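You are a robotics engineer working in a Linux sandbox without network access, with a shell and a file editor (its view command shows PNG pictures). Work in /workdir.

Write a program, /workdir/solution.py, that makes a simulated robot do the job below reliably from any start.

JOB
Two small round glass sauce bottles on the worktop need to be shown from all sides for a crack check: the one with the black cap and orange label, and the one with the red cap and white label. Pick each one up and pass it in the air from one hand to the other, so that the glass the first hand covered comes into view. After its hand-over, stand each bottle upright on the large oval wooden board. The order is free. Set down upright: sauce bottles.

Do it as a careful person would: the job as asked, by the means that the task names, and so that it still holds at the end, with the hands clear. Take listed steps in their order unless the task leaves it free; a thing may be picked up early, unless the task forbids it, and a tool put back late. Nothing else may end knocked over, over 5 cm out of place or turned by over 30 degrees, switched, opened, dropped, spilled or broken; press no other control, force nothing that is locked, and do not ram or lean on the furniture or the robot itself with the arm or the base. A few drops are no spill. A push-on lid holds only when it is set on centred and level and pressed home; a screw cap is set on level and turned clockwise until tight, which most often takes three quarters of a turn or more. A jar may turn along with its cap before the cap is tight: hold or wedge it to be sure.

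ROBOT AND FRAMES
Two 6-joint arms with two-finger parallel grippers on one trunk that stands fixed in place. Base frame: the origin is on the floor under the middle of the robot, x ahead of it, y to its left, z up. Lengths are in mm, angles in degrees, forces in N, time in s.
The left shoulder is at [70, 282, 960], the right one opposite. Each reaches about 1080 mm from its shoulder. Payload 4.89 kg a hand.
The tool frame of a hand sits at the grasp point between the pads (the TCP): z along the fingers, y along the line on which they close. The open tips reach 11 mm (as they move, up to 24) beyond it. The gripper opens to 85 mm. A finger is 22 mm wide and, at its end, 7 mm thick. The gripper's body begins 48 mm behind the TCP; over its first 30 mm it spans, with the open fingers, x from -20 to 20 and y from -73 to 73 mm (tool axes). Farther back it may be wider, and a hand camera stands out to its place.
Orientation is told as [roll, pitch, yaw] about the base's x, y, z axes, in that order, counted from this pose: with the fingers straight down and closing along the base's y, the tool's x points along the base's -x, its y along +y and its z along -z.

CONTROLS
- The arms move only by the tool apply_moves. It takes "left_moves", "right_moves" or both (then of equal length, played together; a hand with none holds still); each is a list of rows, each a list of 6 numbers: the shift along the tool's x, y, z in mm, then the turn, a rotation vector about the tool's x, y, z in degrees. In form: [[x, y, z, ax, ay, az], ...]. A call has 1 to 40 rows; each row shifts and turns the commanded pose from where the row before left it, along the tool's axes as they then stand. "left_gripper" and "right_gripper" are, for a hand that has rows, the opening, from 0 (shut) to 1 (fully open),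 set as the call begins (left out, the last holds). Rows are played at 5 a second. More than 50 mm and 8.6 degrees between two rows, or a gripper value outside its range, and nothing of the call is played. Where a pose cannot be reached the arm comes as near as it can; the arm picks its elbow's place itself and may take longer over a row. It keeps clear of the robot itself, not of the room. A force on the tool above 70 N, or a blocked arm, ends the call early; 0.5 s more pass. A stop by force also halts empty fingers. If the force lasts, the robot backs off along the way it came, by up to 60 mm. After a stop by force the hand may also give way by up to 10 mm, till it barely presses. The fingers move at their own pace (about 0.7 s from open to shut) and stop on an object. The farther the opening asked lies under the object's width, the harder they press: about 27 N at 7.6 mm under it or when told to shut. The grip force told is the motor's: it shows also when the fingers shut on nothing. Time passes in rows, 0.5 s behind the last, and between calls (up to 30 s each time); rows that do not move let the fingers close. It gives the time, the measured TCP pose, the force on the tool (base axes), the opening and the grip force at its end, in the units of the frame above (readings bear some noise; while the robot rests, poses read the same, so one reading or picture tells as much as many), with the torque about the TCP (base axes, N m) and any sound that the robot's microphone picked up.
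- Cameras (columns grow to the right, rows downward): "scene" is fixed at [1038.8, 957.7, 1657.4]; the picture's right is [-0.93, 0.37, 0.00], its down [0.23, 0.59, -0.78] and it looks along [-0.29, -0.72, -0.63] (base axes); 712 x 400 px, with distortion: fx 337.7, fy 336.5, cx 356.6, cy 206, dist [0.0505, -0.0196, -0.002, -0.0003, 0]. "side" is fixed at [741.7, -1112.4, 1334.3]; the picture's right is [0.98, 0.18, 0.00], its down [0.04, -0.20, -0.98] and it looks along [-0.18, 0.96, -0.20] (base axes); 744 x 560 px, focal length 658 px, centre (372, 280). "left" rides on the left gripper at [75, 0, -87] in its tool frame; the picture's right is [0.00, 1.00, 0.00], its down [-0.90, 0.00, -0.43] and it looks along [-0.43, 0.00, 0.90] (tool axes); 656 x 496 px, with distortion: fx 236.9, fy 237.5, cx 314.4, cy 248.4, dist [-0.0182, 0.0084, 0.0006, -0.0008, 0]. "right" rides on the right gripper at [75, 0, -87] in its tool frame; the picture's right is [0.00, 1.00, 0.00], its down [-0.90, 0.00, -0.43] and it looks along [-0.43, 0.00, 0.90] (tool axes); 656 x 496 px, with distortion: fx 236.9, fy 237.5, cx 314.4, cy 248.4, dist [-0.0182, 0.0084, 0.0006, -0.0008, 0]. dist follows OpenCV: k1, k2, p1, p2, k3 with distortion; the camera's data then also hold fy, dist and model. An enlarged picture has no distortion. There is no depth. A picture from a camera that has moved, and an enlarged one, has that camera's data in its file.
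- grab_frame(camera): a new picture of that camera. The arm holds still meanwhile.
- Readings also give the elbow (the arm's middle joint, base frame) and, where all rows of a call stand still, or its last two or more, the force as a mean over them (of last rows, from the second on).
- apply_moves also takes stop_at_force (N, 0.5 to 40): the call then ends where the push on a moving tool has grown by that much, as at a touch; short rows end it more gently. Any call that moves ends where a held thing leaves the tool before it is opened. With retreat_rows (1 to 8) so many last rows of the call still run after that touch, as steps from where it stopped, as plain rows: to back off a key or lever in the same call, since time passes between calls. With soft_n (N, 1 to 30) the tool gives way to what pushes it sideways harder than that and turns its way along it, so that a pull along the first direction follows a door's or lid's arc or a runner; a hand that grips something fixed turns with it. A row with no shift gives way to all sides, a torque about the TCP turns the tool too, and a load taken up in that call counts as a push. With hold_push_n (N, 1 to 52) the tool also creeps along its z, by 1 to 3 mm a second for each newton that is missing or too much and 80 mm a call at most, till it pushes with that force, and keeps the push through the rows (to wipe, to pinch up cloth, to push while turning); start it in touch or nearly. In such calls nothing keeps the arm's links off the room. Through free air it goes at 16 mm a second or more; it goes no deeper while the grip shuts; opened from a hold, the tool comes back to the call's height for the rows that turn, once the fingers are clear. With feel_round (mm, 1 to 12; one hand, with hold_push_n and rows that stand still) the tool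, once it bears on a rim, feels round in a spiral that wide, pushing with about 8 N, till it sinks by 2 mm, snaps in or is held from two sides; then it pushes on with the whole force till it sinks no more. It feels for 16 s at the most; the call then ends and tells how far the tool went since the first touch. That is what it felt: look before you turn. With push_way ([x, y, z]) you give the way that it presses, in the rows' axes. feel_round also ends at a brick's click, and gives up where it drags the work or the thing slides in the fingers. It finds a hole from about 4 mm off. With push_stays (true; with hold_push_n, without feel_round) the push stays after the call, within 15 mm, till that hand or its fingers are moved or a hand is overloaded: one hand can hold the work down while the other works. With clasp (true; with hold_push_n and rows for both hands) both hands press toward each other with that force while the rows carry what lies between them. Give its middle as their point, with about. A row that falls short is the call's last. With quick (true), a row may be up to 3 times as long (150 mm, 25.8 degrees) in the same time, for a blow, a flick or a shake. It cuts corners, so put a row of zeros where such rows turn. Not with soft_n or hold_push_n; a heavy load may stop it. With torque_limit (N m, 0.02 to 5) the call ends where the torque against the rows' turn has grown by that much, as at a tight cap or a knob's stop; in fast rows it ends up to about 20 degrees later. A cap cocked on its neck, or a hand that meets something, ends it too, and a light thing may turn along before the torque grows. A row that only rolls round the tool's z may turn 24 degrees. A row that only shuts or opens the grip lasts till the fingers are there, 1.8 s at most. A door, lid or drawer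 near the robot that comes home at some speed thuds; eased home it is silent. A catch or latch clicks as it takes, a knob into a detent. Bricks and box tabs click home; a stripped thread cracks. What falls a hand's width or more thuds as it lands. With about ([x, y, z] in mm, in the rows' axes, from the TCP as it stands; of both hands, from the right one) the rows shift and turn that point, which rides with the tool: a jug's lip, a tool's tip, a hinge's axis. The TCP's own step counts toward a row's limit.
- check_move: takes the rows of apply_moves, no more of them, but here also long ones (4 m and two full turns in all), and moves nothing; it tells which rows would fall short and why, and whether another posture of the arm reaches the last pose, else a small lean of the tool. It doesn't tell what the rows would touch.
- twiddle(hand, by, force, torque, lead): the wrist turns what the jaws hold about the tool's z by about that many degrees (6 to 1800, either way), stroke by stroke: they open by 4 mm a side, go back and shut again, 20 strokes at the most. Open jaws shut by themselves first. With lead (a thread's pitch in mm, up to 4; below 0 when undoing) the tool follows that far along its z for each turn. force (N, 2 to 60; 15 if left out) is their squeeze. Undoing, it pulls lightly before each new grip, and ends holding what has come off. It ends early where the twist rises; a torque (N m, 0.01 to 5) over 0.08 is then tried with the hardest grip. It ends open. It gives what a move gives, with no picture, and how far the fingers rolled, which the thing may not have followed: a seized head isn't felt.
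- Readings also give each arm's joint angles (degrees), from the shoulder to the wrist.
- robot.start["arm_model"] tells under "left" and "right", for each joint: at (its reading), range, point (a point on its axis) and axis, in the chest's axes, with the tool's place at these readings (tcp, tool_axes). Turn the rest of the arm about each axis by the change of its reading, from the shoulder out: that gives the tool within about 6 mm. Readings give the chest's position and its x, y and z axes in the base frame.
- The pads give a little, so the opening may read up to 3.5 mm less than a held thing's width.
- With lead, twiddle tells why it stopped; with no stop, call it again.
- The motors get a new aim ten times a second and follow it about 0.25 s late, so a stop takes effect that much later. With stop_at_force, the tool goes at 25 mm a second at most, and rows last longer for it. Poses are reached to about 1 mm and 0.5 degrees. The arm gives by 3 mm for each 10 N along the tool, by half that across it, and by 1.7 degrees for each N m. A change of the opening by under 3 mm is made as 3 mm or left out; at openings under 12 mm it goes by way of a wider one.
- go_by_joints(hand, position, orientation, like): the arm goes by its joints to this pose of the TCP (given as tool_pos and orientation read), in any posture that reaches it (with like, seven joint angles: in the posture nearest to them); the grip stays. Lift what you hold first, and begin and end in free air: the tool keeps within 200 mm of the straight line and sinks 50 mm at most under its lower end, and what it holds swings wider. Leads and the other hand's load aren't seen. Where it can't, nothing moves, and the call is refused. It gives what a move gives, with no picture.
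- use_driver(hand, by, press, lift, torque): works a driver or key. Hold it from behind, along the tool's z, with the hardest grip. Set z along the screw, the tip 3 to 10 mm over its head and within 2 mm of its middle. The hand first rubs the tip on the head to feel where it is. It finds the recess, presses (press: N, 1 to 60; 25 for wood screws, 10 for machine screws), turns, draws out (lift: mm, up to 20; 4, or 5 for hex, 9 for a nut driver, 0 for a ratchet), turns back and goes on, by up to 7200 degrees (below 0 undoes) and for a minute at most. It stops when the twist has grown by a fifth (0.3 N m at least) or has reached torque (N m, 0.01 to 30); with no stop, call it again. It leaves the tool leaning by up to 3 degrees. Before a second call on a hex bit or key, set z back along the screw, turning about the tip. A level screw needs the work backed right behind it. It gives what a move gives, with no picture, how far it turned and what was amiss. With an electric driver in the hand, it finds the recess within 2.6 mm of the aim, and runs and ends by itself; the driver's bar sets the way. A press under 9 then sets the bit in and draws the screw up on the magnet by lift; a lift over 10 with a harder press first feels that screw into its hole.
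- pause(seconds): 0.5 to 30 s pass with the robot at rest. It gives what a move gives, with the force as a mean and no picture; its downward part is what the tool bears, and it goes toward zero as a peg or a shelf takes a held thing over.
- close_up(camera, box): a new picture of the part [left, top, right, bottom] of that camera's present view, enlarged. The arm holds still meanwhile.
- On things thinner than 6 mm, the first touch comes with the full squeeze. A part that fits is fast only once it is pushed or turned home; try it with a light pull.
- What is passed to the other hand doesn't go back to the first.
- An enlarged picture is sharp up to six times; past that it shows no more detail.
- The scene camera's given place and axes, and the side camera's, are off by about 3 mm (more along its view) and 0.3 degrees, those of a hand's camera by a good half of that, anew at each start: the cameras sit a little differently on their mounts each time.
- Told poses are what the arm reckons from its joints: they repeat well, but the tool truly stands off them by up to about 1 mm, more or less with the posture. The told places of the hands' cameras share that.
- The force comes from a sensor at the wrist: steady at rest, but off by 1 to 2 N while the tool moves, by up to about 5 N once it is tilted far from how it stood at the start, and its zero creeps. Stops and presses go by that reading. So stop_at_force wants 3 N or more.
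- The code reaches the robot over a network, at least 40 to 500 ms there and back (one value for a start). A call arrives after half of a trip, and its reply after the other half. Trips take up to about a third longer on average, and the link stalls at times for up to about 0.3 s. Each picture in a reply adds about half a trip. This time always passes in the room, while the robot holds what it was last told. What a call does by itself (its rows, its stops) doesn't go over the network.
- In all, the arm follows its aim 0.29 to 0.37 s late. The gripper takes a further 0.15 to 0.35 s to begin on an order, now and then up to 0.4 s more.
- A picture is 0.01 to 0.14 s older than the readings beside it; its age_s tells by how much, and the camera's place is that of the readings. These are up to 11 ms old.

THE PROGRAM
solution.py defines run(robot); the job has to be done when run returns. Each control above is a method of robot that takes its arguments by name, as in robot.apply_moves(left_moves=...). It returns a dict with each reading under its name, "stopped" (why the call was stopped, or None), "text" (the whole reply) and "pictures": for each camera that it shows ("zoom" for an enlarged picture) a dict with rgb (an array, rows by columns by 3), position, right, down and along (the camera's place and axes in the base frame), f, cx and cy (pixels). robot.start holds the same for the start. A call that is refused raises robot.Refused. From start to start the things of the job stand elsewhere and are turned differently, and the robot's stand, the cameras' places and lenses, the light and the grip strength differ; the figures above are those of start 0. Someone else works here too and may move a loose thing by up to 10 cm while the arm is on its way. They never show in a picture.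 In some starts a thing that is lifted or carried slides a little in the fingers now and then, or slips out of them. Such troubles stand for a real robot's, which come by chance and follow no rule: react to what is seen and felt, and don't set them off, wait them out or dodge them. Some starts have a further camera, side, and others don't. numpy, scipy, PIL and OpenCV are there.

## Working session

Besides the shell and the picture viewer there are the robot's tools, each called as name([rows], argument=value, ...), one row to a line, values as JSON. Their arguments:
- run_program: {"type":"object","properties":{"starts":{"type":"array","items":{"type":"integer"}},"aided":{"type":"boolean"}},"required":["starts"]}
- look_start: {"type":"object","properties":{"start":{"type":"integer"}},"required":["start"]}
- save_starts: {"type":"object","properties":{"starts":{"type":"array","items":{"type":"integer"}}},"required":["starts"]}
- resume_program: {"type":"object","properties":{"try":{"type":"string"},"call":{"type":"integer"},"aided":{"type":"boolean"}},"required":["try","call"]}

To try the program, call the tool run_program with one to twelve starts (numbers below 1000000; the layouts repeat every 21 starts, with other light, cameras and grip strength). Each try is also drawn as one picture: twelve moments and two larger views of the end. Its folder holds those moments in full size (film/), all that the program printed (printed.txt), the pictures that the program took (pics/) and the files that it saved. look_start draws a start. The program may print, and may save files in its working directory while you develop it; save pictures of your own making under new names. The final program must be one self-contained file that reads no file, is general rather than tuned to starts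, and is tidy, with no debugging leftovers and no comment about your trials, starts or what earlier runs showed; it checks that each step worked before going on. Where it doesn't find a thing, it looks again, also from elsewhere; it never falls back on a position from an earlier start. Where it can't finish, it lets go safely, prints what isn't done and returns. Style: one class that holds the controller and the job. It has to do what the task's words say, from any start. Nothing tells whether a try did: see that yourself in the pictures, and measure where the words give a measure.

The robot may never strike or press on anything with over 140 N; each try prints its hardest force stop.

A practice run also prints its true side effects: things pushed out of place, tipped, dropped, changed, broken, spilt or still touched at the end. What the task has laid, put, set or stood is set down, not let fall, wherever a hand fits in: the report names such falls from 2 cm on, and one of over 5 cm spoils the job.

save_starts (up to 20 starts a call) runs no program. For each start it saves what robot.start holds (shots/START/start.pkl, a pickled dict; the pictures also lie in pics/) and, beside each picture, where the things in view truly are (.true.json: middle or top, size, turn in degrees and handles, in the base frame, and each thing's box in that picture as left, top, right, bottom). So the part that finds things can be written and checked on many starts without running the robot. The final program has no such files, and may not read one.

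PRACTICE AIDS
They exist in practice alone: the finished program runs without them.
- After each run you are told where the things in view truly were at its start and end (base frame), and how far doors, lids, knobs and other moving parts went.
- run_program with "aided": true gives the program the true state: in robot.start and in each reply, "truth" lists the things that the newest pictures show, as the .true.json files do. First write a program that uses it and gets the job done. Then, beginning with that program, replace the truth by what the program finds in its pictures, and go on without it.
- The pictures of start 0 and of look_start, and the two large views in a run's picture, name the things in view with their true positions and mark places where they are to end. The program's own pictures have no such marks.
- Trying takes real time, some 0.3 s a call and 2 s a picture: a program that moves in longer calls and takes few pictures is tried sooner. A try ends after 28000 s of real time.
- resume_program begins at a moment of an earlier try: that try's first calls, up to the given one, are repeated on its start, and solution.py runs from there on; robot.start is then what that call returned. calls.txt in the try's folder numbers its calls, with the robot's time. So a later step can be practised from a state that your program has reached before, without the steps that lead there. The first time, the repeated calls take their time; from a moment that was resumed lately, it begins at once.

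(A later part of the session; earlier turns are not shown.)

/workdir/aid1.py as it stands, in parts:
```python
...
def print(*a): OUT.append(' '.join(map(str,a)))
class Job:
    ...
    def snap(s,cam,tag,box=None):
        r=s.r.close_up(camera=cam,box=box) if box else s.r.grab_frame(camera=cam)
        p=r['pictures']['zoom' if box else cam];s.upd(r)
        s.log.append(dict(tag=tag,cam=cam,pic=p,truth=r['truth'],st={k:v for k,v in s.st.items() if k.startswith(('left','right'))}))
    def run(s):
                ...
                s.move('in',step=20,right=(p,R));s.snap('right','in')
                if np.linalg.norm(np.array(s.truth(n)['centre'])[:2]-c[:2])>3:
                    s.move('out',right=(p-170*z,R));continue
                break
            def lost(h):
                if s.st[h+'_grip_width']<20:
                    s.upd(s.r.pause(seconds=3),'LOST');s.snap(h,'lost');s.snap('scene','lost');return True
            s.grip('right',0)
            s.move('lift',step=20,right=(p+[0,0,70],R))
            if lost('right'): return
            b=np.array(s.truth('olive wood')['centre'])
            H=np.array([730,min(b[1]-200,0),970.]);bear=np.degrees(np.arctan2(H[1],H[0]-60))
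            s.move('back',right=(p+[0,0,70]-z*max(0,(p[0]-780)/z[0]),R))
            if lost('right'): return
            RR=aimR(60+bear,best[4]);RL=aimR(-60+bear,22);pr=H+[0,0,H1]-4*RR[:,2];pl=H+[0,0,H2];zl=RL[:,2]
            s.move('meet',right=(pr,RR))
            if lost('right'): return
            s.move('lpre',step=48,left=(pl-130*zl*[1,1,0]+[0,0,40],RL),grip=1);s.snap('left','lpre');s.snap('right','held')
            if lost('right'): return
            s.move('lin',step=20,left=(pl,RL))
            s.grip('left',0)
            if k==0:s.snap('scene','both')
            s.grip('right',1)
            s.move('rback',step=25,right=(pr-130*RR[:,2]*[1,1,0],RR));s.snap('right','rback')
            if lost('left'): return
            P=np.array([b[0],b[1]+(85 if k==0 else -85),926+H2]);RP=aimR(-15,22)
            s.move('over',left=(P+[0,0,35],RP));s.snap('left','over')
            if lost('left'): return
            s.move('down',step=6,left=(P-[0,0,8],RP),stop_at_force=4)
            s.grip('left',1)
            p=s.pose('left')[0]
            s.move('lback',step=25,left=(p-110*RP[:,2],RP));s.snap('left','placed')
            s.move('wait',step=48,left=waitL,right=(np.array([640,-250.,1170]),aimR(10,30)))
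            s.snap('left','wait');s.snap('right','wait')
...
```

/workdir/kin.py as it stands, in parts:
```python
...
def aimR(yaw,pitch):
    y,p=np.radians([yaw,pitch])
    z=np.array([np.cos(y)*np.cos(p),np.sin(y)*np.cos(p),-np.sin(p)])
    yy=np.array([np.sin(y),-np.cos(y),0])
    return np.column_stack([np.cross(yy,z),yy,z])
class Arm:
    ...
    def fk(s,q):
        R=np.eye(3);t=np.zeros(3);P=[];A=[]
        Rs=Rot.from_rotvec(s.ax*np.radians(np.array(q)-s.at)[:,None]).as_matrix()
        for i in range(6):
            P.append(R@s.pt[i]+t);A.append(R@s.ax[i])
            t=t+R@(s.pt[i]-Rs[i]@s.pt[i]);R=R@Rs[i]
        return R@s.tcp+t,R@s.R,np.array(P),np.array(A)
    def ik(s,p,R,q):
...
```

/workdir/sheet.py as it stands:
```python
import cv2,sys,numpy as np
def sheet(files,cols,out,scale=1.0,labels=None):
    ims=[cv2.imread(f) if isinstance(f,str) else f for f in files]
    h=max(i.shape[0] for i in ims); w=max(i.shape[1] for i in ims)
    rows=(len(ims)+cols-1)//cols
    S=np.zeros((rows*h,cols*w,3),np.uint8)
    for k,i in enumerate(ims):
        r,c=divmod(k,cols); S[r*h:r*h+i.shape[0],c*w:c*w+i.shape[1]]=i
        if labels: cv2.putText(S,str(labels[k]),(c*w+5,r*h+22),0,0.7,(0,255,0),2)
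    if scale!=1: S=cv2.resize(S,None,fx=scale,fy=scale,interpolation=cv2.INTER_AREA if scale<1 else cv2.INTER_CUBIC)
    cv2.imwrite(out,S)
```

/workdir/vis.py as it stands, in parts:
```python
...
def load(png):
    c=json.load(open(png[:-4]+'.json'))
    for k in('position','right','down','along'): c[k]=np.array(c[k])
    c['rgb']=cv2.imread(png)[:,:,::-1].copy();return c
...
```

```bash
cd /workdir; short(){ sed -e 's/ f[0-9.]* F/ F/g' -e 's/, /,/g' -e 's/\["stopped.*//' -e 's/the force on the tool changed.*//' | cut -c1-215; }; sed -n '5,26p' runs/005_start3/log.txt | short; echo; grep -v grasp runs/005_start10/log.txt | sed -n '5,45p' | sed -e 's/|.*| L/ L/' | short | cut -c1-150; for s in 4 ; do grep -v grasp runs/005_start$s/log.txt | sed -n '5,24p' | cut -d'|' -f1; done
```

```text
grasp brown sauce (20,8,np.float64(150.65853693718248),np.float64(58.36168648628726))
16.4 pre: br[942,-104,995]t0 ol[695,233,913]t0 ch[1056,-66,980]t0 | R [780.7,-162.9,1032.9] w85.3 F[-2.8,-1.8,3.6] | L [560.0,229.8,1150.2] w85.3 F[0.6,-3.0,2.7]  
18.3 near: br[942,-104,995]t0 ol[695,233,913]t0 ch[1056,-66,980]t0 | R [872.6,-128.1,992.6] w85.3 F[-2.4,-2.5,3.6] | L [559.9,229.9,1150.2] w85.3 F[0.6,-2.3,3.0]  
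20.5 in: br[942,-104,995]t0 ol[695,233,913]t0 ch[1056,-66,980]t0 | R [938.4,-105.3,992.1] w85.3 F[-2.3,-2.3,3.2] | L [559.9,229.8,1150.2] w85.3 F[0.7,-2.9,2.9]  
23.0 grip right 0: br[942,-104,995]t0 ol[695,233,913]t0 ch[1056,-66,980]t0 | R [938.4,-105.8,992.2] w45.4 F[-1.7,-1.8,3.5] | L [559.9,229.7,1150.2] w85.3 F[0.5,-2.2,3.0]  
24.9 lift: br[942,-105,1065]t0 ol[695,233,913]t0 ch[1056,-66,980]t0 | R [938.7,-105.8,1062.2] w45.4 F[-2.2,-2.3,-0.9] | L [560.0,229.7,1150.1] w85.3 F[1.0,-2.2,3.1]  
27.3 back: br[783,-161,1065]t0 ol[695,233,913]t0 ch[1056,-66,980]t0 | R [779.5,-162.1,1062.5] w45.4 F[-1.7,-1.9,-0.6] | L [560.3,229.5,1150.0] w85.3 F[0.8,-2.5,2.7]  
30.6 meet: br[729,0,1066]t0 ol[695,233,913]t0 ch[1056,-66,980]t0 | R [727.4,-3.7,1062.9] w45.4 F[-1.3,-0.4,-0.2] | L [560.1,229.8,1150.1] w85.3 F[0.4,-2.1,2.8]  
32.8 lpre: br[729,-1,1066]t0 ol[695,233,913]t0 ch[1056,-66,980]t0 | R [727.6,-4.2,1062.9] w45.4 F[-1.7,-0.4,-0.3] | L [669.0,104.3,1055.1] w85.3 F[0.2,-2.2,4.5]  
35.9 lin: br[729,-1,1066]t0 ol[695,233,913]t0 ch[1056,-66,980]t0 | R [727.6,-4.0,1062.9] w45.4 F[-1.4,0.0,0.0] | L [729.8,0.2,1014.6] w85.3 F[0.5,-2.1,4.4]  
38.4 grip left 0: br[730,0,1066]t0 ol[695,233,913]t0 ch[1056,-66,980]t0 | R [727.9,-3.7,1062.9] w45.4 F[-0.2,0.4,0.2] | L [729.8,0.2,1014.7] w45.7 F[-1.4,-2.7,4.6]  
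40.1 grip right 1: br[730,0,1065]t0 ol[695,233,913]t0 ch[1056,-66,980]t0 | R [727.9,-3.6,1062.9] w85.3 F[-1.1,-0.6,5.0] | L [730.1,-0.0,1013.5] w45.7 F[-0.2,-2.1,4.6]  
42.7 rback: br[730,-1,1065]t0 ol[695,233,913]t0 ch[1056,-66,980]t0 | R [663.7,-115.4,1063.0] w85.3 F[-1.0,0.3,3.7] | L [730.1,-0.2,1013.9] w45.7 F[0.4,-1.9,4.5]  
47.5 over: br[694,317,1059]t0 ol[695,233,913]t0 ch[1056,-66,980]t0 | R [663.9,-115.2,1062.9] w85.3 F[-1.1,0.1,3.7] | L [694.1,317.6,1007.8] w45.7 F[0.8,-2.7,1.8]  
50.7 down: br[696,318,1021]t1 ol[695,233,913]t0 ch[1056,-66,980]t0 | R [663.8,-115.2,1062.9] w85.3 F[-1.1,0.2,3.5] | L [695.9,318.4,970.1] w45.7 F[0.9,-1.9,2.2] stopped in row 11 (left hand): 
53.0 grip left 1: br[696,319,1021]t0 ol[695,233,913]t0 ch[1056,-66,980]t0 | R [663.7,-115.3,1063.0] w85.3 F[-1.1,0.2,3.4] | L [695.6,318.5,968.9] w85.0 F[0.5,-1.9,1.8]  
55.1 lback: br[696,319,1021]t0 ol[695,233,913]t0 ch[1056,-66,980]t0 | R [663.7,-115.2,1062.9] w85.3 F[-1.0,-0.5,3.6] | L [596.7,344.6,1010.4] w85.0 F[1.1,-2.4,1.4]  
58.6 wait: br[696,319,1021]t0 ol[695,233,913]t0 ch[1056,-66,980]t0 | R [639.7,-249.8,1170.0] w85.3 F[-1.3,-1.9,1.7] | L [560.4,231.1,1150.4] w85.0 F[0.8,-2.2,2.6]  
grasp chilli sauce (20,0,np.float64(484.9089105998155),np.float64(16.848714118917663))
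62.4 pre: br[696,319,1021]t0 ol[695,233,913]t0 ch[1056,-66,980]t0 | R [892.6,-126.5,1016.7] w85.3 F[-1.9,-2.5,3.4] | L [560.5,231.2,1150.3] w85.0 F[0.7,-1.9,2.5]  
64.4 near: br[696,319,1021]t0 ol[695,233,913]t0 ch[1056,-66,980]t0 | R [986.3,-91.9,978.2] w85.3 F[-2.6,-2.7,3.0] | L [560.5,231.4,1150.3] w85.0 F[0.6,-2.4,2.3]  
66.5 in: br[696,319,1021]t0 ol[695,233,913]t0 ch[1056,-66,980]t0 sa[1176,106,1020]t31 | R [1052.0,-67.5,977.9] w85.3 F[-2.5,-2.4,3.6] | L [560.6,231.3,1150.3] w85.0 F[0.7,-2.1,2.4]  

16.4 pre: br[887,-156,995]t0 ol[750,230,913]t0 ch[1011,-67,980]t0  L [560.0,230.8,1149.9] w85.1 F[1.6,1.7,2.1]  
18.4 near: br[887,-156,995]t0 ol[750,230,913]t0 ch[1011,-67,980]t0  L [559.9,231.0,1150.0] w85.1 F[1.8,1.3,2.3]  
20.5 in: br[887,-156,995]t0 ol[750,230,913]t0 ch[1011,-67,980]t0  L [559.8,230.9,1150.0] w85.1 F[2.0,1.3,2.1]  
23.2 grip right 0: br[887,-156,995]t0 ol[750,230,913]t0 ch[1011,-67,980]t0  L [559.9,230.8,1149.9] w85.1 F[1.6,1.2,1.9]  
25.2 lift: br[886,-156,1065]t1 ol[750,230,913]t0 ch[1011,-67,980]t0  L [560.1,230.8,1149.9] w85.1 F[1.7,0.9,2.0]  
26.9 back: br[783,-193,1065]t0 ol[750,230,913]t0 ch[1011,-67,980]t0  L [560.0,230.5,1149.9] w85.1 F[1.2,0.9,2.1]  
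30.2 meet: br[731,1,1064]t0 ol[750,230,913]t0 ch[1011,-67,980]t0  L [560.0,230.8,1149.9] w85.1 F[1.6,1.3,1.8]  
32.5 lpre: br[731,0,1065]t0 ol[750,230,913]t0 ch[1011,-67,980]t0  L [670.6,104.0,1055.6] w85.1 F[1.5,0.7,0.9]  
35.6 lin: br[731,1,1065]t0 ol[750,230,913]t0 ch[1011,-67,980]t0  L [729.7,0.1,1015.6] w85.1 F[1.7,0.9,1.0]  
38.1 grip left 0: br[730,0,1065]t0 ol[750,230,913]t0 ch[1011,-67,980]t0  L [730.1,0.6,1015.6] w44.5 F[3.1,2.1,1.3]  
39.9 grip right 1: br[729,0,1064]t1 ol[750,230,913]t0 ch[1011,-67,980]t0  L [729.7,0.1,1014.6] w44.5 F[0.5,0.6,1.0]  
42.4 rback: br[730,0,1064]t0 ol[750,230,913]t0 ch[1011,-67,980]t0  L [729.9,0.0,1015.1] w44.5 F[2.1,0.4,0.7]  
47.2 over: br[749,315,1055]t1 ol[750,230,913]t0 ch[1011,-67,980]t0  L [749.7,314.9,1006.2] w44.5 F[1.5,1.3,2.3]  
50.4 down: br[750,314,1021]t0 ol[750,230,913]t0 ch[1011,-67,980]t0  L [750.1,314.6,971.8] w44.5 F[2.1,0.7,3.1] stopped in row 11 (left hand): 
52.8 grip left 1: br[750,314,1021]t0 ol[750,230,913]t0 ch[1011,-67,980]t0  L [749.8,314.4,971.0] w85.1 F[1.3,1.5,2.8]  
54.9 lback: br[750,314,1021]t0 ol[750,230,913]t0 ch[1011,-67,980]t0  L [651.6,342.2,1012.6] w85.1 F[2.3,1.9,2.0]  
58.4 wait: br[750,314,1021]t0 ol[750,230,913]t0 ch[1011,-67,980]t0  L [560.7,228.8,1150.1] w85.1 F[2.1,1.4,1.5]  
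61.8 pre: br[750,314,1021]t0 ol[750,230,913]t0 ch[1011,-67,980]t0  L [560.9,228.9,1149.8] w85.1 F[1.6,1.4,1.6]  
63.8 near: br[750,314,1021]t0 ol[750,230,913]t0 ch[1011,-67,980]t0 sa[1176,56,1020]t31  L [560.7,229.0,1149.9] w85.1 F[1.9,1.6,1.7]  
66.0 in: br[750,314,1021]t0 ol[750,230,913]t0 ch[1011,-67,980]t0 sa[1176,56,1020]t31  L [560.8,228.9,1149.9] w85.1 F[2.1,1.9,2.0]  
68.4 grip right 0: br[750,314,1021]t0 ol[750,230,913]t0 ch[1011,-67,980]t0 sa[1176,56,1020]t31  L [560.8,228.9,1149.9] w85.1 F[1.7,1.6,1.9]  
70.9 lift: br[750,314,1021]t0 ol[750,230,913]t0 ch[1011,-68,1004]t1 sa[1176,56,1020]t31  L [560.9,228.9,1149.8] w85.1 F[2.0,1.5,2.2]  
73.9 back: br[750,314,1021]t0 ol[750,230,913]t0 ch[783,-149,1004]t1  L [560.9,228.8,1149.8] w85.1 F[1.8,1.6,2.2]  
77.3 meet: br[738,348,1021]t0 ol[729,265,913]t0 ch[720,-28,1005]t36  L [560.9,228.9,1149.9] w85.1 F[1.6,1.3,1.8]  
79.4 lpre: br[738,348,1021]t0 ol[729,265,913]t0 ch[720,-28,1005]t36  L [669.1,104.1,1043.9] w85.1 F[1.2,0.6,0.8]  
82.6 lin: br[738,348,1021]t0 ol[729,265,913]t0 ch[721,-29,1005]t36  L [728.6,1.3,1004.4] w85.1 F[-3.8,4.3,2.9]  
84.7 grip left 0: br[738,348,1021]t0 ol[729,265,913]t0 ch[732,-30,1006]t35  L [719.8,-0.9,1006.6] w50.7 F[-28.2,2.7,7.1]  
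87.7 grip right 1: br[738,348,1021]t0 ol[729,265,913]t0 ch[742,-29,1006]t35  L [728.9,-0.1,1006.5] w50.4 F[-2.2,0.6,7.9]  ["right hand out of reach,ap
90.4 rback: br[738,348,1021]t0 ol[729,265,913]t0 ch[742,-29,1006]t35  L [728.9,0.0,1006.4] w50.4 F[-2.1,1.3,7.9]  
95.0 over: br[738,348,1021]t0 ol[729,265,913]t0 ch[785,133,998]t48  L [749.8,145.4,993.4] w44.0 F[1.1,1.3,2.2]  
97.2 down: br[738,348,1021]t0 ol[729,265,913]t0 ch[803,160,978]t69  L [750.1,145.0,966.7] w0.0 F[1.0,1.8,1.3] stopped in row 7 (left hand): the held t
99.2 grip left 1: br[738,348,1021]t0 ol[729,265,913]t0 ch[854,340,951]t89  L [750.3,145.2,966.4] w85.1 F[1.5,1.1,2.6]  
101.3 lback: br[738,348,1021]t0 ol[729,265,913]t0 ch[854,340,951]t89  L [651.4,171.1,1008.5] w85.1 F[2.1,1.4,2.7]  
104.8 wait: br[738,348,1021]t0 ol[729,265,913]t0 ch[854,340,951]t89  L [560.0,230.1,1149.7] w85.1 F[1.7,1.3,1.3]  
18.6 pre: br[966, -395, 995]t0 ol[748, -18, 913]t0 ch[1018, -151, 980]t0 
20.7 near: br[966, -395, 995]t0 ol[748, -18, 913]t0 ch[1018, -151, 980]t0 
23.0 in: br[966, -395, 995]t0 ol[748, -18, 913]t0 ch[1018, -151, 980]t0 
25.7 grip right 0: br[966, -395, 995]t0 ol[748, -18, 913]t0 ch[1018, -151, 980]t0 
27.7 lift: br[966, -394, 1066]t1 ol[748, -18, 913]t0 ch[1018, -151, 980]t0 
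30.3 back: br[784, -461, 1066]t0 ol[748, -18, 913]t0 ch[1018, -151, 980]t0 
33.5 meet: br[730, -218, 1065]t0 ol[748, -18, 913]t0 ch[1018, -151, 980]t0 
36.9 lpre: br[730, -218, 1065]t0 ol[748, -18, 913]t0 ch[1018, -151, 980]t0 
40.1 lin: br[730, -218, 1064]t0 ol[748, -18, 913]t0 ch[1018, -151, 980]t0 
42.3 grip left 0: br[729, -218, 1064]t1 ol[748, -18, 913]t0 ch[1018, -151, 980]t0 
44.2 grip right 1: br[729, -219, 1063]t1 ol[748, -18, 913]t0 ch[1018, -151, 980]t0 
46.8 rback: br[729, -219, 1063]t1 ol[748, -18, 913]t0 ch[1018, -151, 980]t0 
52.0 over: br[763, 65, 1052]t1 ol[748, -18, 913]t0 ch[1018, -151, 980]t0 
55.2 down: br[762, 64, 1021]t0 ol[748, -18, 913]t0 ch[1018, -151, 980]t0 
56.8 grip left 1: br[762, 64, 1021]t0 ol[748, -18, 913]t0 ch[1018, -151, 980]t0 
59.0 lback: br[762, 64, 1021]t0 ol[748, -18, 913]t0 ch[1018, -151, 980]t0 
61.8 wait: br[762, 64, 1021]t0 ol[748, -18, 913]t0 ch[1018, -151, 980]t0 
65.1 pre: br[762, 64, 1021]t0 ol[748, -18, 913]t0 ch[1018, -151, 980]t0 
67.2 near: br[762, 64, 1021]t0 ol[748, -18, 913]t0 ch[1018, -151, 980]t0 
69.5 in: br[762, 64, 1021]t0 ol[748, -18, 913]t0 ch[1018, -151, 980]t0 sa[1226, 6, 1020]t31 
```

```bash
cd /workdir; short(){ sed -e 's/ sa\[[^ ]* [^ ]* [^ ]* / /' -e 's/ f[0-9.]* F/ F/g' -e 's/, /,/g' -e 's/\["stopped.*//' -e 's/the force on the tool changed.*//' | cut -c1-215; }; sed -n '27,42p' runs/005_start3/log.txt | short; echo; grep -E '^(6[68]|7[0-9])\.' runs/005_start10/log.txt | short | sed 's/| L.*//'; grep -E '^(87|97)\.' runs/005_start10/log.txt | sed 's/.*| L//'; cat > ev.py <<'E'
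import sys,re,glob,numpy as np
for d in sys.argv[1:]:
    out=[];prev=None
    for l in open(d+'/log.txt'):
        m=re.match(r'([\d.]+) ([^:]+): (.*?) \| R (\[.*?\]) w([\d.]+).*\| L (\[.*?\]) w([\d.]+)',l)
        if not m: continue
        th={a:(np.array(eval(b)),int(c)) for a,b,c in re.findall(r'(br|ol|ch)(\[.*?\])t(\d+)',m[3])}
        H={'R':(np.array(eval(m[4])),float(m[5])),'L':(np.array(eval(m[6])),float(m[7]))}
        if prev:
            for n in th:
                if n not in prev[0]: continue
                held=[h for h in H if prev[1][h][1]<60 and np.linalg.norm(prev[1][h][0]-prev[0][n][0])<70 and n!='ol']
                if held:
                    h=held[-1];a=th[n][0]-H[h][0];b=prev[0][n][0]-prev[1][h][0]
                    if abs(a[2]-b[2])>2.5 or abs(np.hypot(*a[:2])-np.hypot(*b[:2]))>3 or abs(th[n][1]-prev[0][n][1])>1: out.append(f"{m[2]}:{n} in {h} dz{a[2]-b[2]:.0f} r{np.hypot(*a[:2]):.0f} t{th[n][1]} w{H[h][1]}")
                elif np.linalg.norm(th[n][0]-prev[0][n][0])>3: out.append(f"{m[2]}:{n} moved {th[n][0]-prev[0][n][0]} t{th[n][1]}")
        prev=(th,H)
    print(d[5:],'; '.join(out))
E
python3 ev.py runs/005_*
```

```text
69.0 grip right 0: br[696,319,1021]t0 ol[695,233,913]t0 ch[1056,-66,980]t0 | R [1052.0,-67.7,978.3] w49.7 F[-2.6,-2.5,3.7] | L [560.5,231.2,1150.3] w85.0 F[0.8,-2.0,2.6]  
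70.8 lift: br[696,319,1021]t0 ol[695,233,913]t0 ch[1055,-66,1038]t1 | R [1051.2,-67.9,1035.7] w49.7 F[-2.2,-2.2,-0.4] | L [560.7,231.2,1150.2] w85.0 F[0.9,-2.3,2.5]  ['right hand out of reach,approached as far as th
74.1 back: br[696,319,1021]t0 ol[695,233,913]t0 ch[783,-164,1051]t0 | R [779.5,-165.8,1048.8] w49.7 F[-2.1,-2.2,0.3] | L [560.5,231.1,1150.3] w85.0 F[0.7,-2.2,2.7]  
77.5 meet: br[696,319,1021]t0 ol[695,233,913]t0 ch[730,0,1051]t0 | R [728.2,-3.8,1048.9] w49.7 F[-1.4,-0.8,0.1] | L [560.7,231.2,1150.2] w85.0 F[0.5,-1.9,2.2]  
79.7 lpre: br[696,319,1021]t0 ol[695,233,913]t0 ch[731,-1,1051]t0 | R [728.3,-4.3,1049.0] w49.7 F[-1.5,-0.6,0.2] | L [669.2,104.2,1043.5] w85.0 F[-0.1,-2.1,4.0]  
82.8 lin: br[696,319,1021]t0 ol[695,233,913]t0 ch[730,0,1051]t0 | R [728.1,-4.1,1049.1] w49.7 F[-1.4,-0.6,0.0] | L [729.6,0.3,1003.3] w85.0 F[0.1,-2.3,4.4]  
85.2 grip left 0: br[696,319,1021]t0 ol[695,233,913]t0 ch[730,0,1051]t0 | R [727.9,-4.1,1048.9] w49.7 F[-2.5,0.7,0.0] | L [729.6,0.3,1003.3] w49.3 F[0.9,-3.2,4.7]  
86.7 grip right 1: br[694,318,1021]t1 ol[695,233,913]t0 ch[728,-2,1051]t1 | R [729.9,-3.9,1049.9] w85.0 F[3.8,1.5,4.8] | L [728.3,-0.9,1003.8] w49.7 F[-5.1,-3.8,3.8]  ['the left forearm leant on something,up to 12 N
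89.2 rback: br[696,319,1021]t0 ol[695,233,913]t0 ch[730,-1,1051]t0 | R [661.9,-116.1,1047.0] w85.3 F[-1.2,0.3,3.7] | L [729.7,-0.1,1003.2] w49.3 F[0.1,-2.6,4.2]  ['the left forearm leant on something,up to 12 N']
93.2 over: br[588,348,949]t90 ol[695,233,913]t0 ch[696,148,1043]t0 | R [662.2,-115.8,1046.9] w85.3 F[-1.2,0.2,3.4] | L [695.1,148.4,995.1] w49.3 F[0.8,-2.5,1.4]  ['the left forearm leant on something,up to 18 N']
96.4 down: br[588,348,949]t90 ol[695,233,913]t0 ch[696,147,1006]t0 | R [662.1,-115.9,1046.9] w85.3 F[-1.3,0.3,3.5] | L [695.3,147.7,958.7] w49.3 F[1.0,-2.3,2.5] stopped in row 12 (left hand): 
98.0 grip left 1: br[588,348,949]t90 ol[695,233,913]t0 ch[696,148,1006]t0 | R [662.1,-115.9,1046.9] w85.3 F[-1.0,0.3,3.4] | L [694.9,148.5,958.9] w85.3 F[0.7,-1.8,2.1]  
100.1 lback: br[588,348,949]t90 ol[695,233,913]t0 ch[696,148,1006]t0 | R [662.1,-115.8,1046.8] w85.3 F[-1.1,0.2,3.4] | L [596.1,174.1,1000.5] w85.3 F[1.2,-2.2,1.0]  
103.8 wait: br[588,348,949]t90 ol[695,233,913]t0 ch[696,148,1006]t0 | R [640.1,-250.6,1170.6] w85.3 F[-1.2,-1.8,1.9] | L [559.8,229.6,1150.3] w85.3 F[0.3,-2.5,2.3]  

66.0 in: br[750,314,1021]t0 ol[750,230,913]t0 ch[1011,-67,980]t0 | R [1007.4,-68.0,978.4] w84.8 F[-0.9,-1.7,6.3] 
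68.4 grip right 0: br[750,314,1021]t0 ol[750,230,913]t0 ch[1011,-67,980]t0 | R [1007.1,-68.5,978.8] w49.6 F[-1.1,-2.3,6.6] 
70.9 lift: br[750,314,1021]t0 ol[750,230,913]t0 ch[1011,-68,1004]t1 | R [1007.8,-68.8,1048.4] w43.7 F[-0.7,-1.8,2.7] 
73.9 back: br[750,314,1021]t0 ol[750,230,913]t0 ch[783,-149,1004]t1 | R [779.5,-150.1,1048.4] w43.7 F[-0.7,-1.3,3.1] 
77.3 meet: br[738,348,1021]t0 ol[729,265,913]t0 ch[720,-28,1005]t36 | R [728.3,-3.7,1048.2] w39.5 F[1.9,-1.3,3.0] 
79.4 lpre: br[738,348,1021]t0 ol[729,265,913]t0 ch[720,-28,1005]t36 | R [728.4,-3.7,1048.2] w39.5 F[2.1,-0.6,3.4] 
 [728.9, -0.1, 1006.5] w50.4 f30.2 F[-2.2, 0.6, 7.9]  ["right hand out of reach, approached as far as the arm can: row 1 (row 1: the arm can't take that pose from this posture; short by 0.0 mm and 4.0 degrees)"]
 [750.1, 145.0, 966.7] w0.0 f26.4 F[1.0, 1.8, 1.3] stopped in row 7 (left hand): the held thing left the tool; the commanded pose is now the measured one ['stopped in row 7 (left hand): the held thing left the tool; the commanded pose is now the measured one']
005_start1 
005_start10 lift:ch in R dz-46 r3 t1 w43.7; meet:br moved [-12  34   0] t0; meet:ol moved [-21  35   0] t0; meet:ch in R dz1 r26 t36 w39.5; over:ch in L dz5 r37 t48 w44.0; down:ch in L dz7 r55 t69 w0.0; grip left 1:ch in L dz-27 r221 t89 w85.1
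005_start11 
005_start12 
005_start2 
005_start3 over:br moved [-108   29  -72] t90
005_start4 lift:ch in R dz-6 r4 t1 w48.4
005_start5 
005_start6 meet:br in R dz-3 r3 t0 w45.2
005_start7 rback:ch in L dz-6 r1 t0 w48.4
005_start8 
005_start9 
```

```bash
cd /workdir; python3 - <<'E'
s=open('aid1.py').read()
s=s.replace("right=(p+[0,0,70],R))","right=(p+[0,0,90]-z*25,R))").replace("right=(p+[0,0,70]-z*max","right=(p+[0,0,110]-z*max").replace("0),970.]","0),1010.]")
s=s.replace("            if lost('right'): return\n            b=","            s.snap('right','lifted')\n            if lost('right'): return\n            b=")
s=s.replace("(85 if k==0 else -85)","(150 if k==0 else -120)").replace("P+[0,0,35]","P+[0,0,60]")
open('aid1.py','w').write(s)
E
cat kin.py aid1.py > solution.py
```

```text
(no output)
```

run_program(starts=[13,14,15,16,17,18,19,20,21,22,23,24], aided=true)

```text
start 13: the program ran to its end; ended at 105 s after 69 calls; force stops 0; side effects: none; picture: runs/006_start13/film.png
truly, at the start (base frame, mm): brown sauce bottle middle [882.0, -114.0, 995.0], turned -77.0 degrees; olive wood board middle [750.0, 280.0, 913.0], turned -177.0 degrees; chilli sauce bottle middle [961.0, -97.0, 980.0], turned -91.0 degrees
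truly, at the end (base frame, mm): brown sauce bottle middle [751.0, 431.0, 1021.0], turned 8.0 degrees; olive wood board middle [750.0, 280.0, 913.0], turned -177.0 degrees; chilli sauce bottle middle [750.0, 161.0, 1006.0], turned -6.0 degrees

start 14: the program ran to its end; ended at 111 s after 69 calls; force stops 0; side effects: none; picture: runs/006_start14/film.png
truly, at the start (base frame, mm): brown sauce bottle middle [870.0, -194.0, 995.0], turned 29.0 degrees; olive wood board middle [750.0, 230.0, 913.0], turned -177.0 degrees; chilli sauce bottle middle [998.0, -107.0, 980.0], turned -114.0 degrees
truly, at the end (base frame, mm): brown sauce bottle middle [749.0, 380.0, 1021.0], turned 114.0 degrees; olive wood board middle [750.0, 230.0, 913.0], turned -177.0 degrees; chilli sauce bottle middle [747.0, 94.0, 1006.0], turned -35.0 degrees

start 15: the program ran to its end; ended at 103 s after 69 calls; force stops 0; side effects: none; picture: runs/006_start15/film.png
truly, at the start (base frame, mm): brown sauce bottle middle [892.0, -271.0, 995.0], turned -138.0 degrees; olive wood board middle [741.0, 221.0, 913.0], turned 2.0 degrees; chilli sauce bottle middle [984.0, -162.0, 980.0], turned 113.0 degrees
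truly, at the end (base frame, mm): brown sauce bottle middle [742.0, 371.0, 1021.0], turned -52.0 degrees; olive wood board middle [741.0, 221.0, 913.0], turned 2.0 degrees; chilli sauce bottle middle [741.0, 102.0, 1006.0], turned -162.0 degrees

start 16: the program ran to its end; ended at 98 s after 69 calls; force stops 0; side effects: none; picture: runs/006_start16/film.png
truly, at the start (base frame, mm): brown sauce bottle middle [986.0, -171.0, 995.0], turned -43.0 degrees; olive wood board middle [707.0, 228.0, 913.0], turned -179.0 degrees; chilli sauce bottle middle [909.0, -308.0, 980.0], turned 74.0 degrees
truly, at the end (base frame, mm): brown sauce bottle middle [706.0, 109.0, 1021.0], turned 42.0 degrees; olive wood board middle [707.0, 228.0, 913.0], turned -179.0 degrees; chilli sauce bottle middle [708.0, 377.0, 1006.0], turned 160.0 degrees

start 17: the program ran to its end; ended at 115 s after 69 calls; force stops 0; side effects: none; picture: runs/006_start17/film.png
truly, at the start (base frame, mm): brown sauce bottle middle [852.0, -253.0, 995.0], turned 59.0 degrees; olive wood board middle [719.0, 151.0, 913.0], turned 176.0 degrees; chilli sauce bottle middle [989.0, -178.0, 980.0], turned -102.0 degrees
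truly, at the end (base frame, mm): brown sauce bottle middle [719.0, 302.0, 1021.0], turned 143.0 degrees; olive wood board middle [719.0, 151.0, 913.0], turned 176.0 degrees; chilli sauce bottle middle [719.0, 32.0, 1006.0], turned -16.0 degrees

start 18: the program ran to its end; ended at 100 s after 69 calls; force stops 0; side effects: none; picture: runs/006_start18/film.png
truly, at the start (base frame, mm): brown sauce bottle middle [961.0, -167.0, 995.0], turned 103.0 degrees; olive wood board middle [750.0, 180.0, 913.0], turned -177.0 degrees; chilli sauce bottle middle [935.0, -239.0, 980.0], turned 161.0 degrees
truly, at the end (base frame, mm): brown sauce bottle middle [749.0, 60.0, 1021.0], turned -171.0 degrees; olive wood board middle [750.0, 180.0, 913.0], turned -177.0 degrees; chilli sauce bottle middle [751.0, 330.0, 1006.0], turned -115.0 degrees

start 19: the program ran to its end; ended at 81 s after 55 calls; force stops 0; side effects: chilli sauce bottle tipped; picture: runs/006_start19/film.png
truly, at the start (base frame, mm): brown sauce bottle middle [915.0, -243.0, 995.0], turned 31.0 degrees; olive wood board middle [682.0, 188.0, 913.0], turned -177.0 degrees; chilli sauce bottle middle [1050.0, -75.0, 980.0], turned -110.0 degrees
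truly, at the end (base frame, mm): brown sauce bottle middle [681.0, 339.0, 1021.0], turned 115.0 degrees; olive wood board middle [682.0, 188.0, 913.0], turned -177.0 degrees; chilli sauce bottle middle [889.0, -17.0, 925.0], turned -150.0 degrees; yeast box middle [1006.0, 28.0, 942.0], turned -150.0 degrees; pesto jar middle [996.0, 100.0, 944.0], turned -120.0 degrees; wooden tray middle [1006.0, 110.0, 927.0], turned -180.0 degrees; malt drink jar middle [1055.0, -255.0, 984.0], turned -105.0 degrees; dripping tub middle [1025.0, 185.0, 962.0], turned -110.0 degrees; skimmer middle [1161.0, -60.0, 1053.0], turned -101.0 degrees; serving spoon middle [1173.0, -11.0, 1050.0], turned -94.0 degrees; utensil crock middle [1165.0, -105.0, 985.0], turned 180.0 degrees; spoon crock middle [1165.0, 35.0, 985.0], turned 180.0 degrees; olive oil bottle middle [1158.0, -220.0, 1055.0], turned -110.0 degrees

start 20: the program ran to its end; ended at 101 s after 69 calls; force stops 0; side effects: none; picture: runs/006_start20/film.png
truly, at the start (base frame, mm): brown sauce bottle middle [1006.0, -117.0, 995.0], turned 176.0 degrees; olive wood board middle [750.0, 230.0, 913.0], turned -177.0 degrees; chilli sauce bottle middle [885.0, -212.0, 980.0], turned -77.0 degrees
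truly, at the end (base frame, mm): brown sauce bottle middle [755.0, 109.0, 1021.0], turned -99.0 degrees; olive wood board middle [750.0, 230.0, 913.0], turned -177.0 degrees; chilli sauce bottle middle [751.0, 381.0, 1006.0], turned 6.0 degrees

start 21: the program ran to its end; ended at 122 s after 69 calls; force stops 0; side effects: none; picture: runs/006_start21/film.png
truly, at the start (base frame, mm): brown sauce bottle middle [865.0, -184.0, 995.0], turned -145.0 degrees; olive wood board middle [750.0, 280.0, 913.0], turned -177.0 degrees; chilli sauce bottle middle [1006.0, -28.0, 980.0], turned -179.0 degrees
truly, at the end (base frame, mm): brown sauce bottle middle [750.0, 430.0, 1021.0], turned -60.0 degrees; olive wood board middle [750.0, 280.0, 913.0], turned -177.0 degrees; chilli sauce bottle middle [750.0, 159.0, 1006.0], turned -93.0 degrees

start 22: the program ran to its end; ended at 117 s after 69 calls; force stops 0; side effects: none; picture: runs/006_start22/film.png
truly, at the start (base frame, mm): brown sauce bottle middle [832.0, -121.0, 995.0], turned -125.0 degrees; olive wood board middle [704.0, 261.0, 913.0], turned 2.0 degrees; chilli sauce bottle middle [1024.0, -73.0, 980.0], turned -92.0 degrees
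truly, at the end (base frame, mm): brown sauce bottle middle [707.0, 409.0, 1021.0], turned -41.0 degrees; olive wood board middle [704.0, 261.0, 913.0], turned 2.0 degrees; chilli sauce bottle middle [706.0, 140.0, 1006.0], turned -8.0 degrees

start 23: the program ran to its end; ended at 125 s after 69 calls; force stops 0; side effects: none; picture: runs/006_start23/film.png
truly, at the start (base frame, mm): brown sauce bottle middle [940.0, -211.0, 995.0], turned -165.0 degrees; olive wood board middle [767.0, 184.0, 913.0], turned -179.0 degrees; chilli sauce bottle middle [1026.0, -128.0, 980.0], turned 52.0 degrees
truly, at the end (base frame, mm): brown sauce bottle middle [767.0, 334.0, 1021.0], turned -80.0 degrees; olive wood board middle [767.0, 184.0, 913.0], turned -179.0 degrees; chilli sauce bottle middle [769.0, 64.0, 1006.0], turned 138.0 degrees

start 24: the program ran to its end; ended at 124 s after 69 calls; force stops 0; side effects: none; picture: runs/006_start24/film.png
truly, at the start (base frame, mm): brown sauce bottle middle [942.0, -104.0, 995.0], turned -164.0 degrees; olive wood board middle [695.0, 233.0, 913.0], turned -6.0 degrees; chilli sauce bottle middle [1056.0, -66.0, 980.0], turned -170.0 degrees
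truly, at the end (base frame, mm): brown sauce bottle middle [693.0, 383.0, 1021.0], turned -71.0 degrees; olive wood board middle [695.0, 233.0, 913.0], turned -6.0 degrees; chilli sauce bottle middle [695.0, 113.0, 1006.0], turned -85.0 degrees
```

```bash
cd /workdir; python3 ev.py runs/006_*; grep -l leant runs/006_*/log.txt
```

```text
006_start13 
006_start14 lift:ch in R dz-77 r13 t0 w29.1; back:ch moved [-193  -71   26] t0; meet:ch moved [-58 190  -2] t0; grip left 0:ch moved [-4 -4 -1] t2; over:ch in L dz1 r3 t6 w49.6; grip left 1:ch in L dz-1 r12 t0 w85.1
006_start15 
006_start16 
006_start17 
006_start18 
006_start19 lift:ch in R dz-88 r17 t0 w33.3; back:ch moved [-242  -89   22] t1; meet:ch moved [  9 101 -51] t72; LOST:ch moved [ 84  48 -26] t90
006_start20 lift:br in R dz-35 r4 t2 w45.1; grip left 1:br in L dz-1 r6 t1 w84.7
006_start21 
006_start22 
006_start23 
006_start24 lift:br in R dz-4 r4 t1 w44.4
```

```bash
cd /workdir; cat > mv.py <<'E'
import pickle,glob,json,sys,numpy as np
for d in sys.argv[1:]:
    s=int(d.split('start')[1])
    th={}
    for f in glob.glob(f'shots/{s%21}/pics/*.true.json'):
        for t in json.load(open(f))['things']: th[t['name']]=t['centre']
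    L=pickle.load(open(d+'/log.pkl','rb'))
    o=[];first={}
    for e in L:
        for t in e['truth']:
            n=t['name']
            if n not in first:
                first[n]=t['centre']
                if n in th and np.linalg.norm(np.subtract(th[n],t['centre']))>3:o.append(f'{n} moved early')
            elif 'sauce bottle' not in n and np.linalg.norm(np.subtract(first[n],t['centre']))>5: o.append(f"{n} moved at {e['tag']} {np.subtract(t['centre'],first[n])}");first[n]=t['centre']
    g=lambda n:[int(x) for x in first.get(n,[0,0])[:2]]
    print(s,o,'tray',g('wooden tray'),'malt',g('malt drink jar'),'glass',g('wide glass'),'ch',g('chilli sauce bottle'),'br',g('brown sauce bottle'))
E
python3 mv.py runs/005_* runs/006_*; grep -E 'grip right 0|lift' runs/006_start{14,19,20}/log.txt | sed -e 's/| L.*//' -e 's/, /,/g' | cut -c6-
```

```text
1 [] tray [1005, 160] malt [1055, -205] glass [925, -555] ch [1024, -73] br [832, -121]
10 ['olive wood board moved at lpre [-21.  35.   0.]'] tray [1005, 110] malt [1055, -255] glass [0, 0] ch [1011, -67] br [887, -156]
11 [] tray [1005, 110] malt [1055, -255] glass [925, -605] ch [965, -147] br [932, -252]
12 [] tray [1005, 160] malt [1055, -205] glass [925, -555] ch [930, -175] br [987, -41]
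2 ['word magnet moved at pre [  0. 100. -20.]'] tray [1055, 60] malt [1105, -305] glass [975, -655] ch [1026, -128] br [940, -211]
3 [] tray [1005, 160] malt [1055, -205] glass [925, -555] ch [1056, -66] br [942, -104]
4 [] tray [1055, 60] malt [1105, -305] glass [975, -655] ch [1018, -151] br [966, -395]
5 ['word magnet moved at pre [  0. -70. -15.]', 'round magnet moved at pre [  1. 355.  15.]', 'word magnet moved at pre [  0. 170.  -5.]', 'word magnet moved at rback [   0. -100.   20.]', 'word magnet moved at over [  0. 100. -20.]', 'word magnet moved at over [   0. -100.   20.]', 'word magnet moved at placed [  0. 100. -20.]', 'word magnet moved at placed [   0. -100.   20.]'] tray [1005, 60] malt [1055, -305] glass [925, -655] ch [972, -198] br [899, -374]
6 [] tray [1055, 60] malt [1105, -305] glass [0, 0] ch [991, -201] br [1067, -201]
7 ['word magnet moved at rback [  0. 100. -20.]'] tray [1005, 60] malt [1055, -305] glass [925, -655] ch [1017, -142] br [934, -226]
8 [] tray [1055, 160] malt [1105, -205] glass [975, -555] ch [953, -159] br [1022, -77]
9 [] tray [1005, 110] malt [1055, -255] glass [925, -605] ch [971, -88] br [903, -176]
13 [] tray [1005, 160] malt [1055, -205] glass [925, -555] ch [961, -97] br [882, -114]
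14 [] tray [1005, 110] malt [1055, -255] glass [925, -605] ch [998, -107] br [870, -194]
15 [] tray [1005, 60] malt [1055, -305] glass [925, -655] ch [984, -162] br [892, -271]
16 [] tray [1005, 60] malt [1055, -305] glass [925, -655] ch [909, -308] br [986, -171]
17 [] tray [1005, 60] malt [1055, -305] glass [925, -655] ch [989, -178] br [852, -253]
18 [] tray [1005, 60] malt [1055, -305] glass [925, -655] ch [935, -239] br [961, -167]
19 [] tray [1005, 110] malt [1055, -255] glass [925, -605] ch [1050, -75] br [915, -243]
20 ['word magnet moved at pre [  0. 100. -20.]', 'round magnet moved at pre [   0. -355.  -15.]', 'word magnet moved at pre [   0. -170.    5.]', 'round magnet moved at near [  0. 355.  15.]'] tray [1005, 110] malt [1055, -255] glass [925, -605] ch [885, -212] br [1006, -117]
21 [] tray [1005, 160] malt [1055, -205] glass [925, -555] ch [1006, -28] br [865, -184]
22 [] tray [1005, 160] malt [1055, -205] glass [925, -555] ch [1024, -73] br [832, -121]
23 [] tray [1055, 60] malt [1105, -305] glass [975, -655] ch [1026, -128] br [940, -211]
24 [] tray [1005, 160] malt [1055, -205] glass [925, -555] ch [1056, -66] br [942, -104]
006_start14/log.txt:25.5 grip right 0: br[870,-194,995]t0 ol[750,230,913]t0 ch[998,-107,980]t0 | R [865.9,-195.5,992.4] w45.6 f42.7 F[1.3,0.0,-3.6] 
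006_start14/log.txt:28.0 lift: br[847,-203,1085]t0 ol[750,230,913]t0 ch[998,-107,980]t0 | R [843.2,-203.7,1082.7] w45.6 f42.5 F[0.5,0.2,-7.2] 
006_start14/log.txt:74.6 grip right 0: br[749,380,1021]t0 ol[750,230,913]t0 ch[998,-108,980]t0 sa[1176,56,1020]t31 | R [994.8,-108.5,978.9] w49.3 f43.5 F[-0.3,-0.3,-3.0] 
006_start14/log.txt:76.7 lift: br[749,380,1021]t0 ol[750,230,913]t0 ch[985,-112,987]t0 sa[1176,56,1020]t31 | R [973.0,-115.8,1063.0] w29.1 f43.9 F[0.9,-0.1,-6.8] 
006_start19/log.txt:22.4 grip right 0: br[915,-243,995]t0 ol[682,188,913]t0 ch[1050,-75,980]t0 | R [911.0,-244.8,993.2] w45.6 f41.0 F[-1.4,2.0,-4.4] 
006_start19/log.txt:24.7 lift: br[892,-251,1084]t0 ol[682,188,913]t0 ch[1050,-75,980]t0 | R [888.0,-252.5,1082.2] w45.6 f40.8 F[0.0,1.5,-8.6] 
006_start19/log.txt:69.2 grip right 0: br[681,339,1021]t0 ol[682,188,913]t0 ch[1050,-75,980]t0 sa[1176,56,1020]t31 | R [1046.4,-76.3,979.1] w48.4 f43.0 F[0.0,0.1,-2.1] 
006_start19/log.txt:71.3 lift: br[681,339,1021]t0 ol[682,188,913]t0 ch[1038,-77,980]t0 sa[1176,56,1020]t31 | R [1023.3,-84.7,1066.9] w33.3 f1.4 F[-0.2,3.3,-4.4] 
006_start20/log.txt:22.5 grip right 0: br[1006,-117,995]t0 ol[750,230,913]t0 ch[885,-212,980]t0 | R [881.8,-213.4,978.0] w49.3 f26.0 F[-5.2,-1.0,-0.7] 
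006_start20/log.txt:24.8 lift: br[1006,-117,995]t0 ol[750,230,913]t0 ch[861,-221,1070]t0 | R [857.8,-222.0,1068.4] w48.6 f24.6 F[-4.1,-1.4,-3.8] 
006_start20/log.txt:66.7 grip right 0: br[1006,-117,995]t0 ol[750,230,913]t0 ch[751,381,1006]t0 sa[1176,56,1020]t31 | R [1002.0,-118.6,992.3] w44.8 f26.6 F[-5.5,-1.9,-0.3] 
006_start20/log.txt:69.0 lift: br[984,-125,1050]t2 ol[750,230,913]t0 ch[751,381,1006]t0 sa[1176,56,1020]t31 | R [979.6,-125.6,1082.4] w45.1 f26.9 F[-4.7,-1.1,-4.2] 
```

```bash
cd /workdir; python3 - <<'E'
import pickle,glob
from sheet import *
ims=[];lab=[]
for d in sorted(glob.glob('runs/00[56]_*'))[::2]:
    L=pickle.load(open(d+'/log.pkl','rb'))
    e=[e for e in L if e['tag']=='lookB'][0]
    ims.append(e['pic']['rgb'][30:300,130:530,::-1]);lab.append(d[9:])
sheet(ims,4,'my/a.png',1.15,lab)
from kin import *
st=pickle.load(open('shots/3/start.pkl','rb'));a=Arm(st,'left')
q=a.ik(np.array([729.6,0.3,1003.3]),aimR(-60,22),[0,30,80,0,-60,0]);print(q,a.fk(q)[2].round())
print({k:v for k,v in L[1]['pic'].items() if k!='rgb'},L[1]['pic']['rgb'].shape)
E
```

```text
[  9.1613955   38.53107379  68.41314196 -15.66566822 -44.02582188
 -24.70131862] [[  60.  420.  960.]
 [  38.  284.  960.]
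 [ 321.  371. 1292.]
 [ 691.  311. 1178.]
 [ 671.  186. 1178.]
 [ 664.  114. 1056.]]
{'position': array([ 563.9, -414.4, 1279.5]), 'right': array([ 3.748e-01, -9.271e-01,  3.000e-04]), 'down': array([-0.7631, -0.3087, -0.5678]), 'along': array([ 0.5264,  0.2125, -0.8232]), 'f': 490.6, 'cx': 328.0, 'cy': 436.0, 'age_s': 0.019} (502, 656, 3)
```

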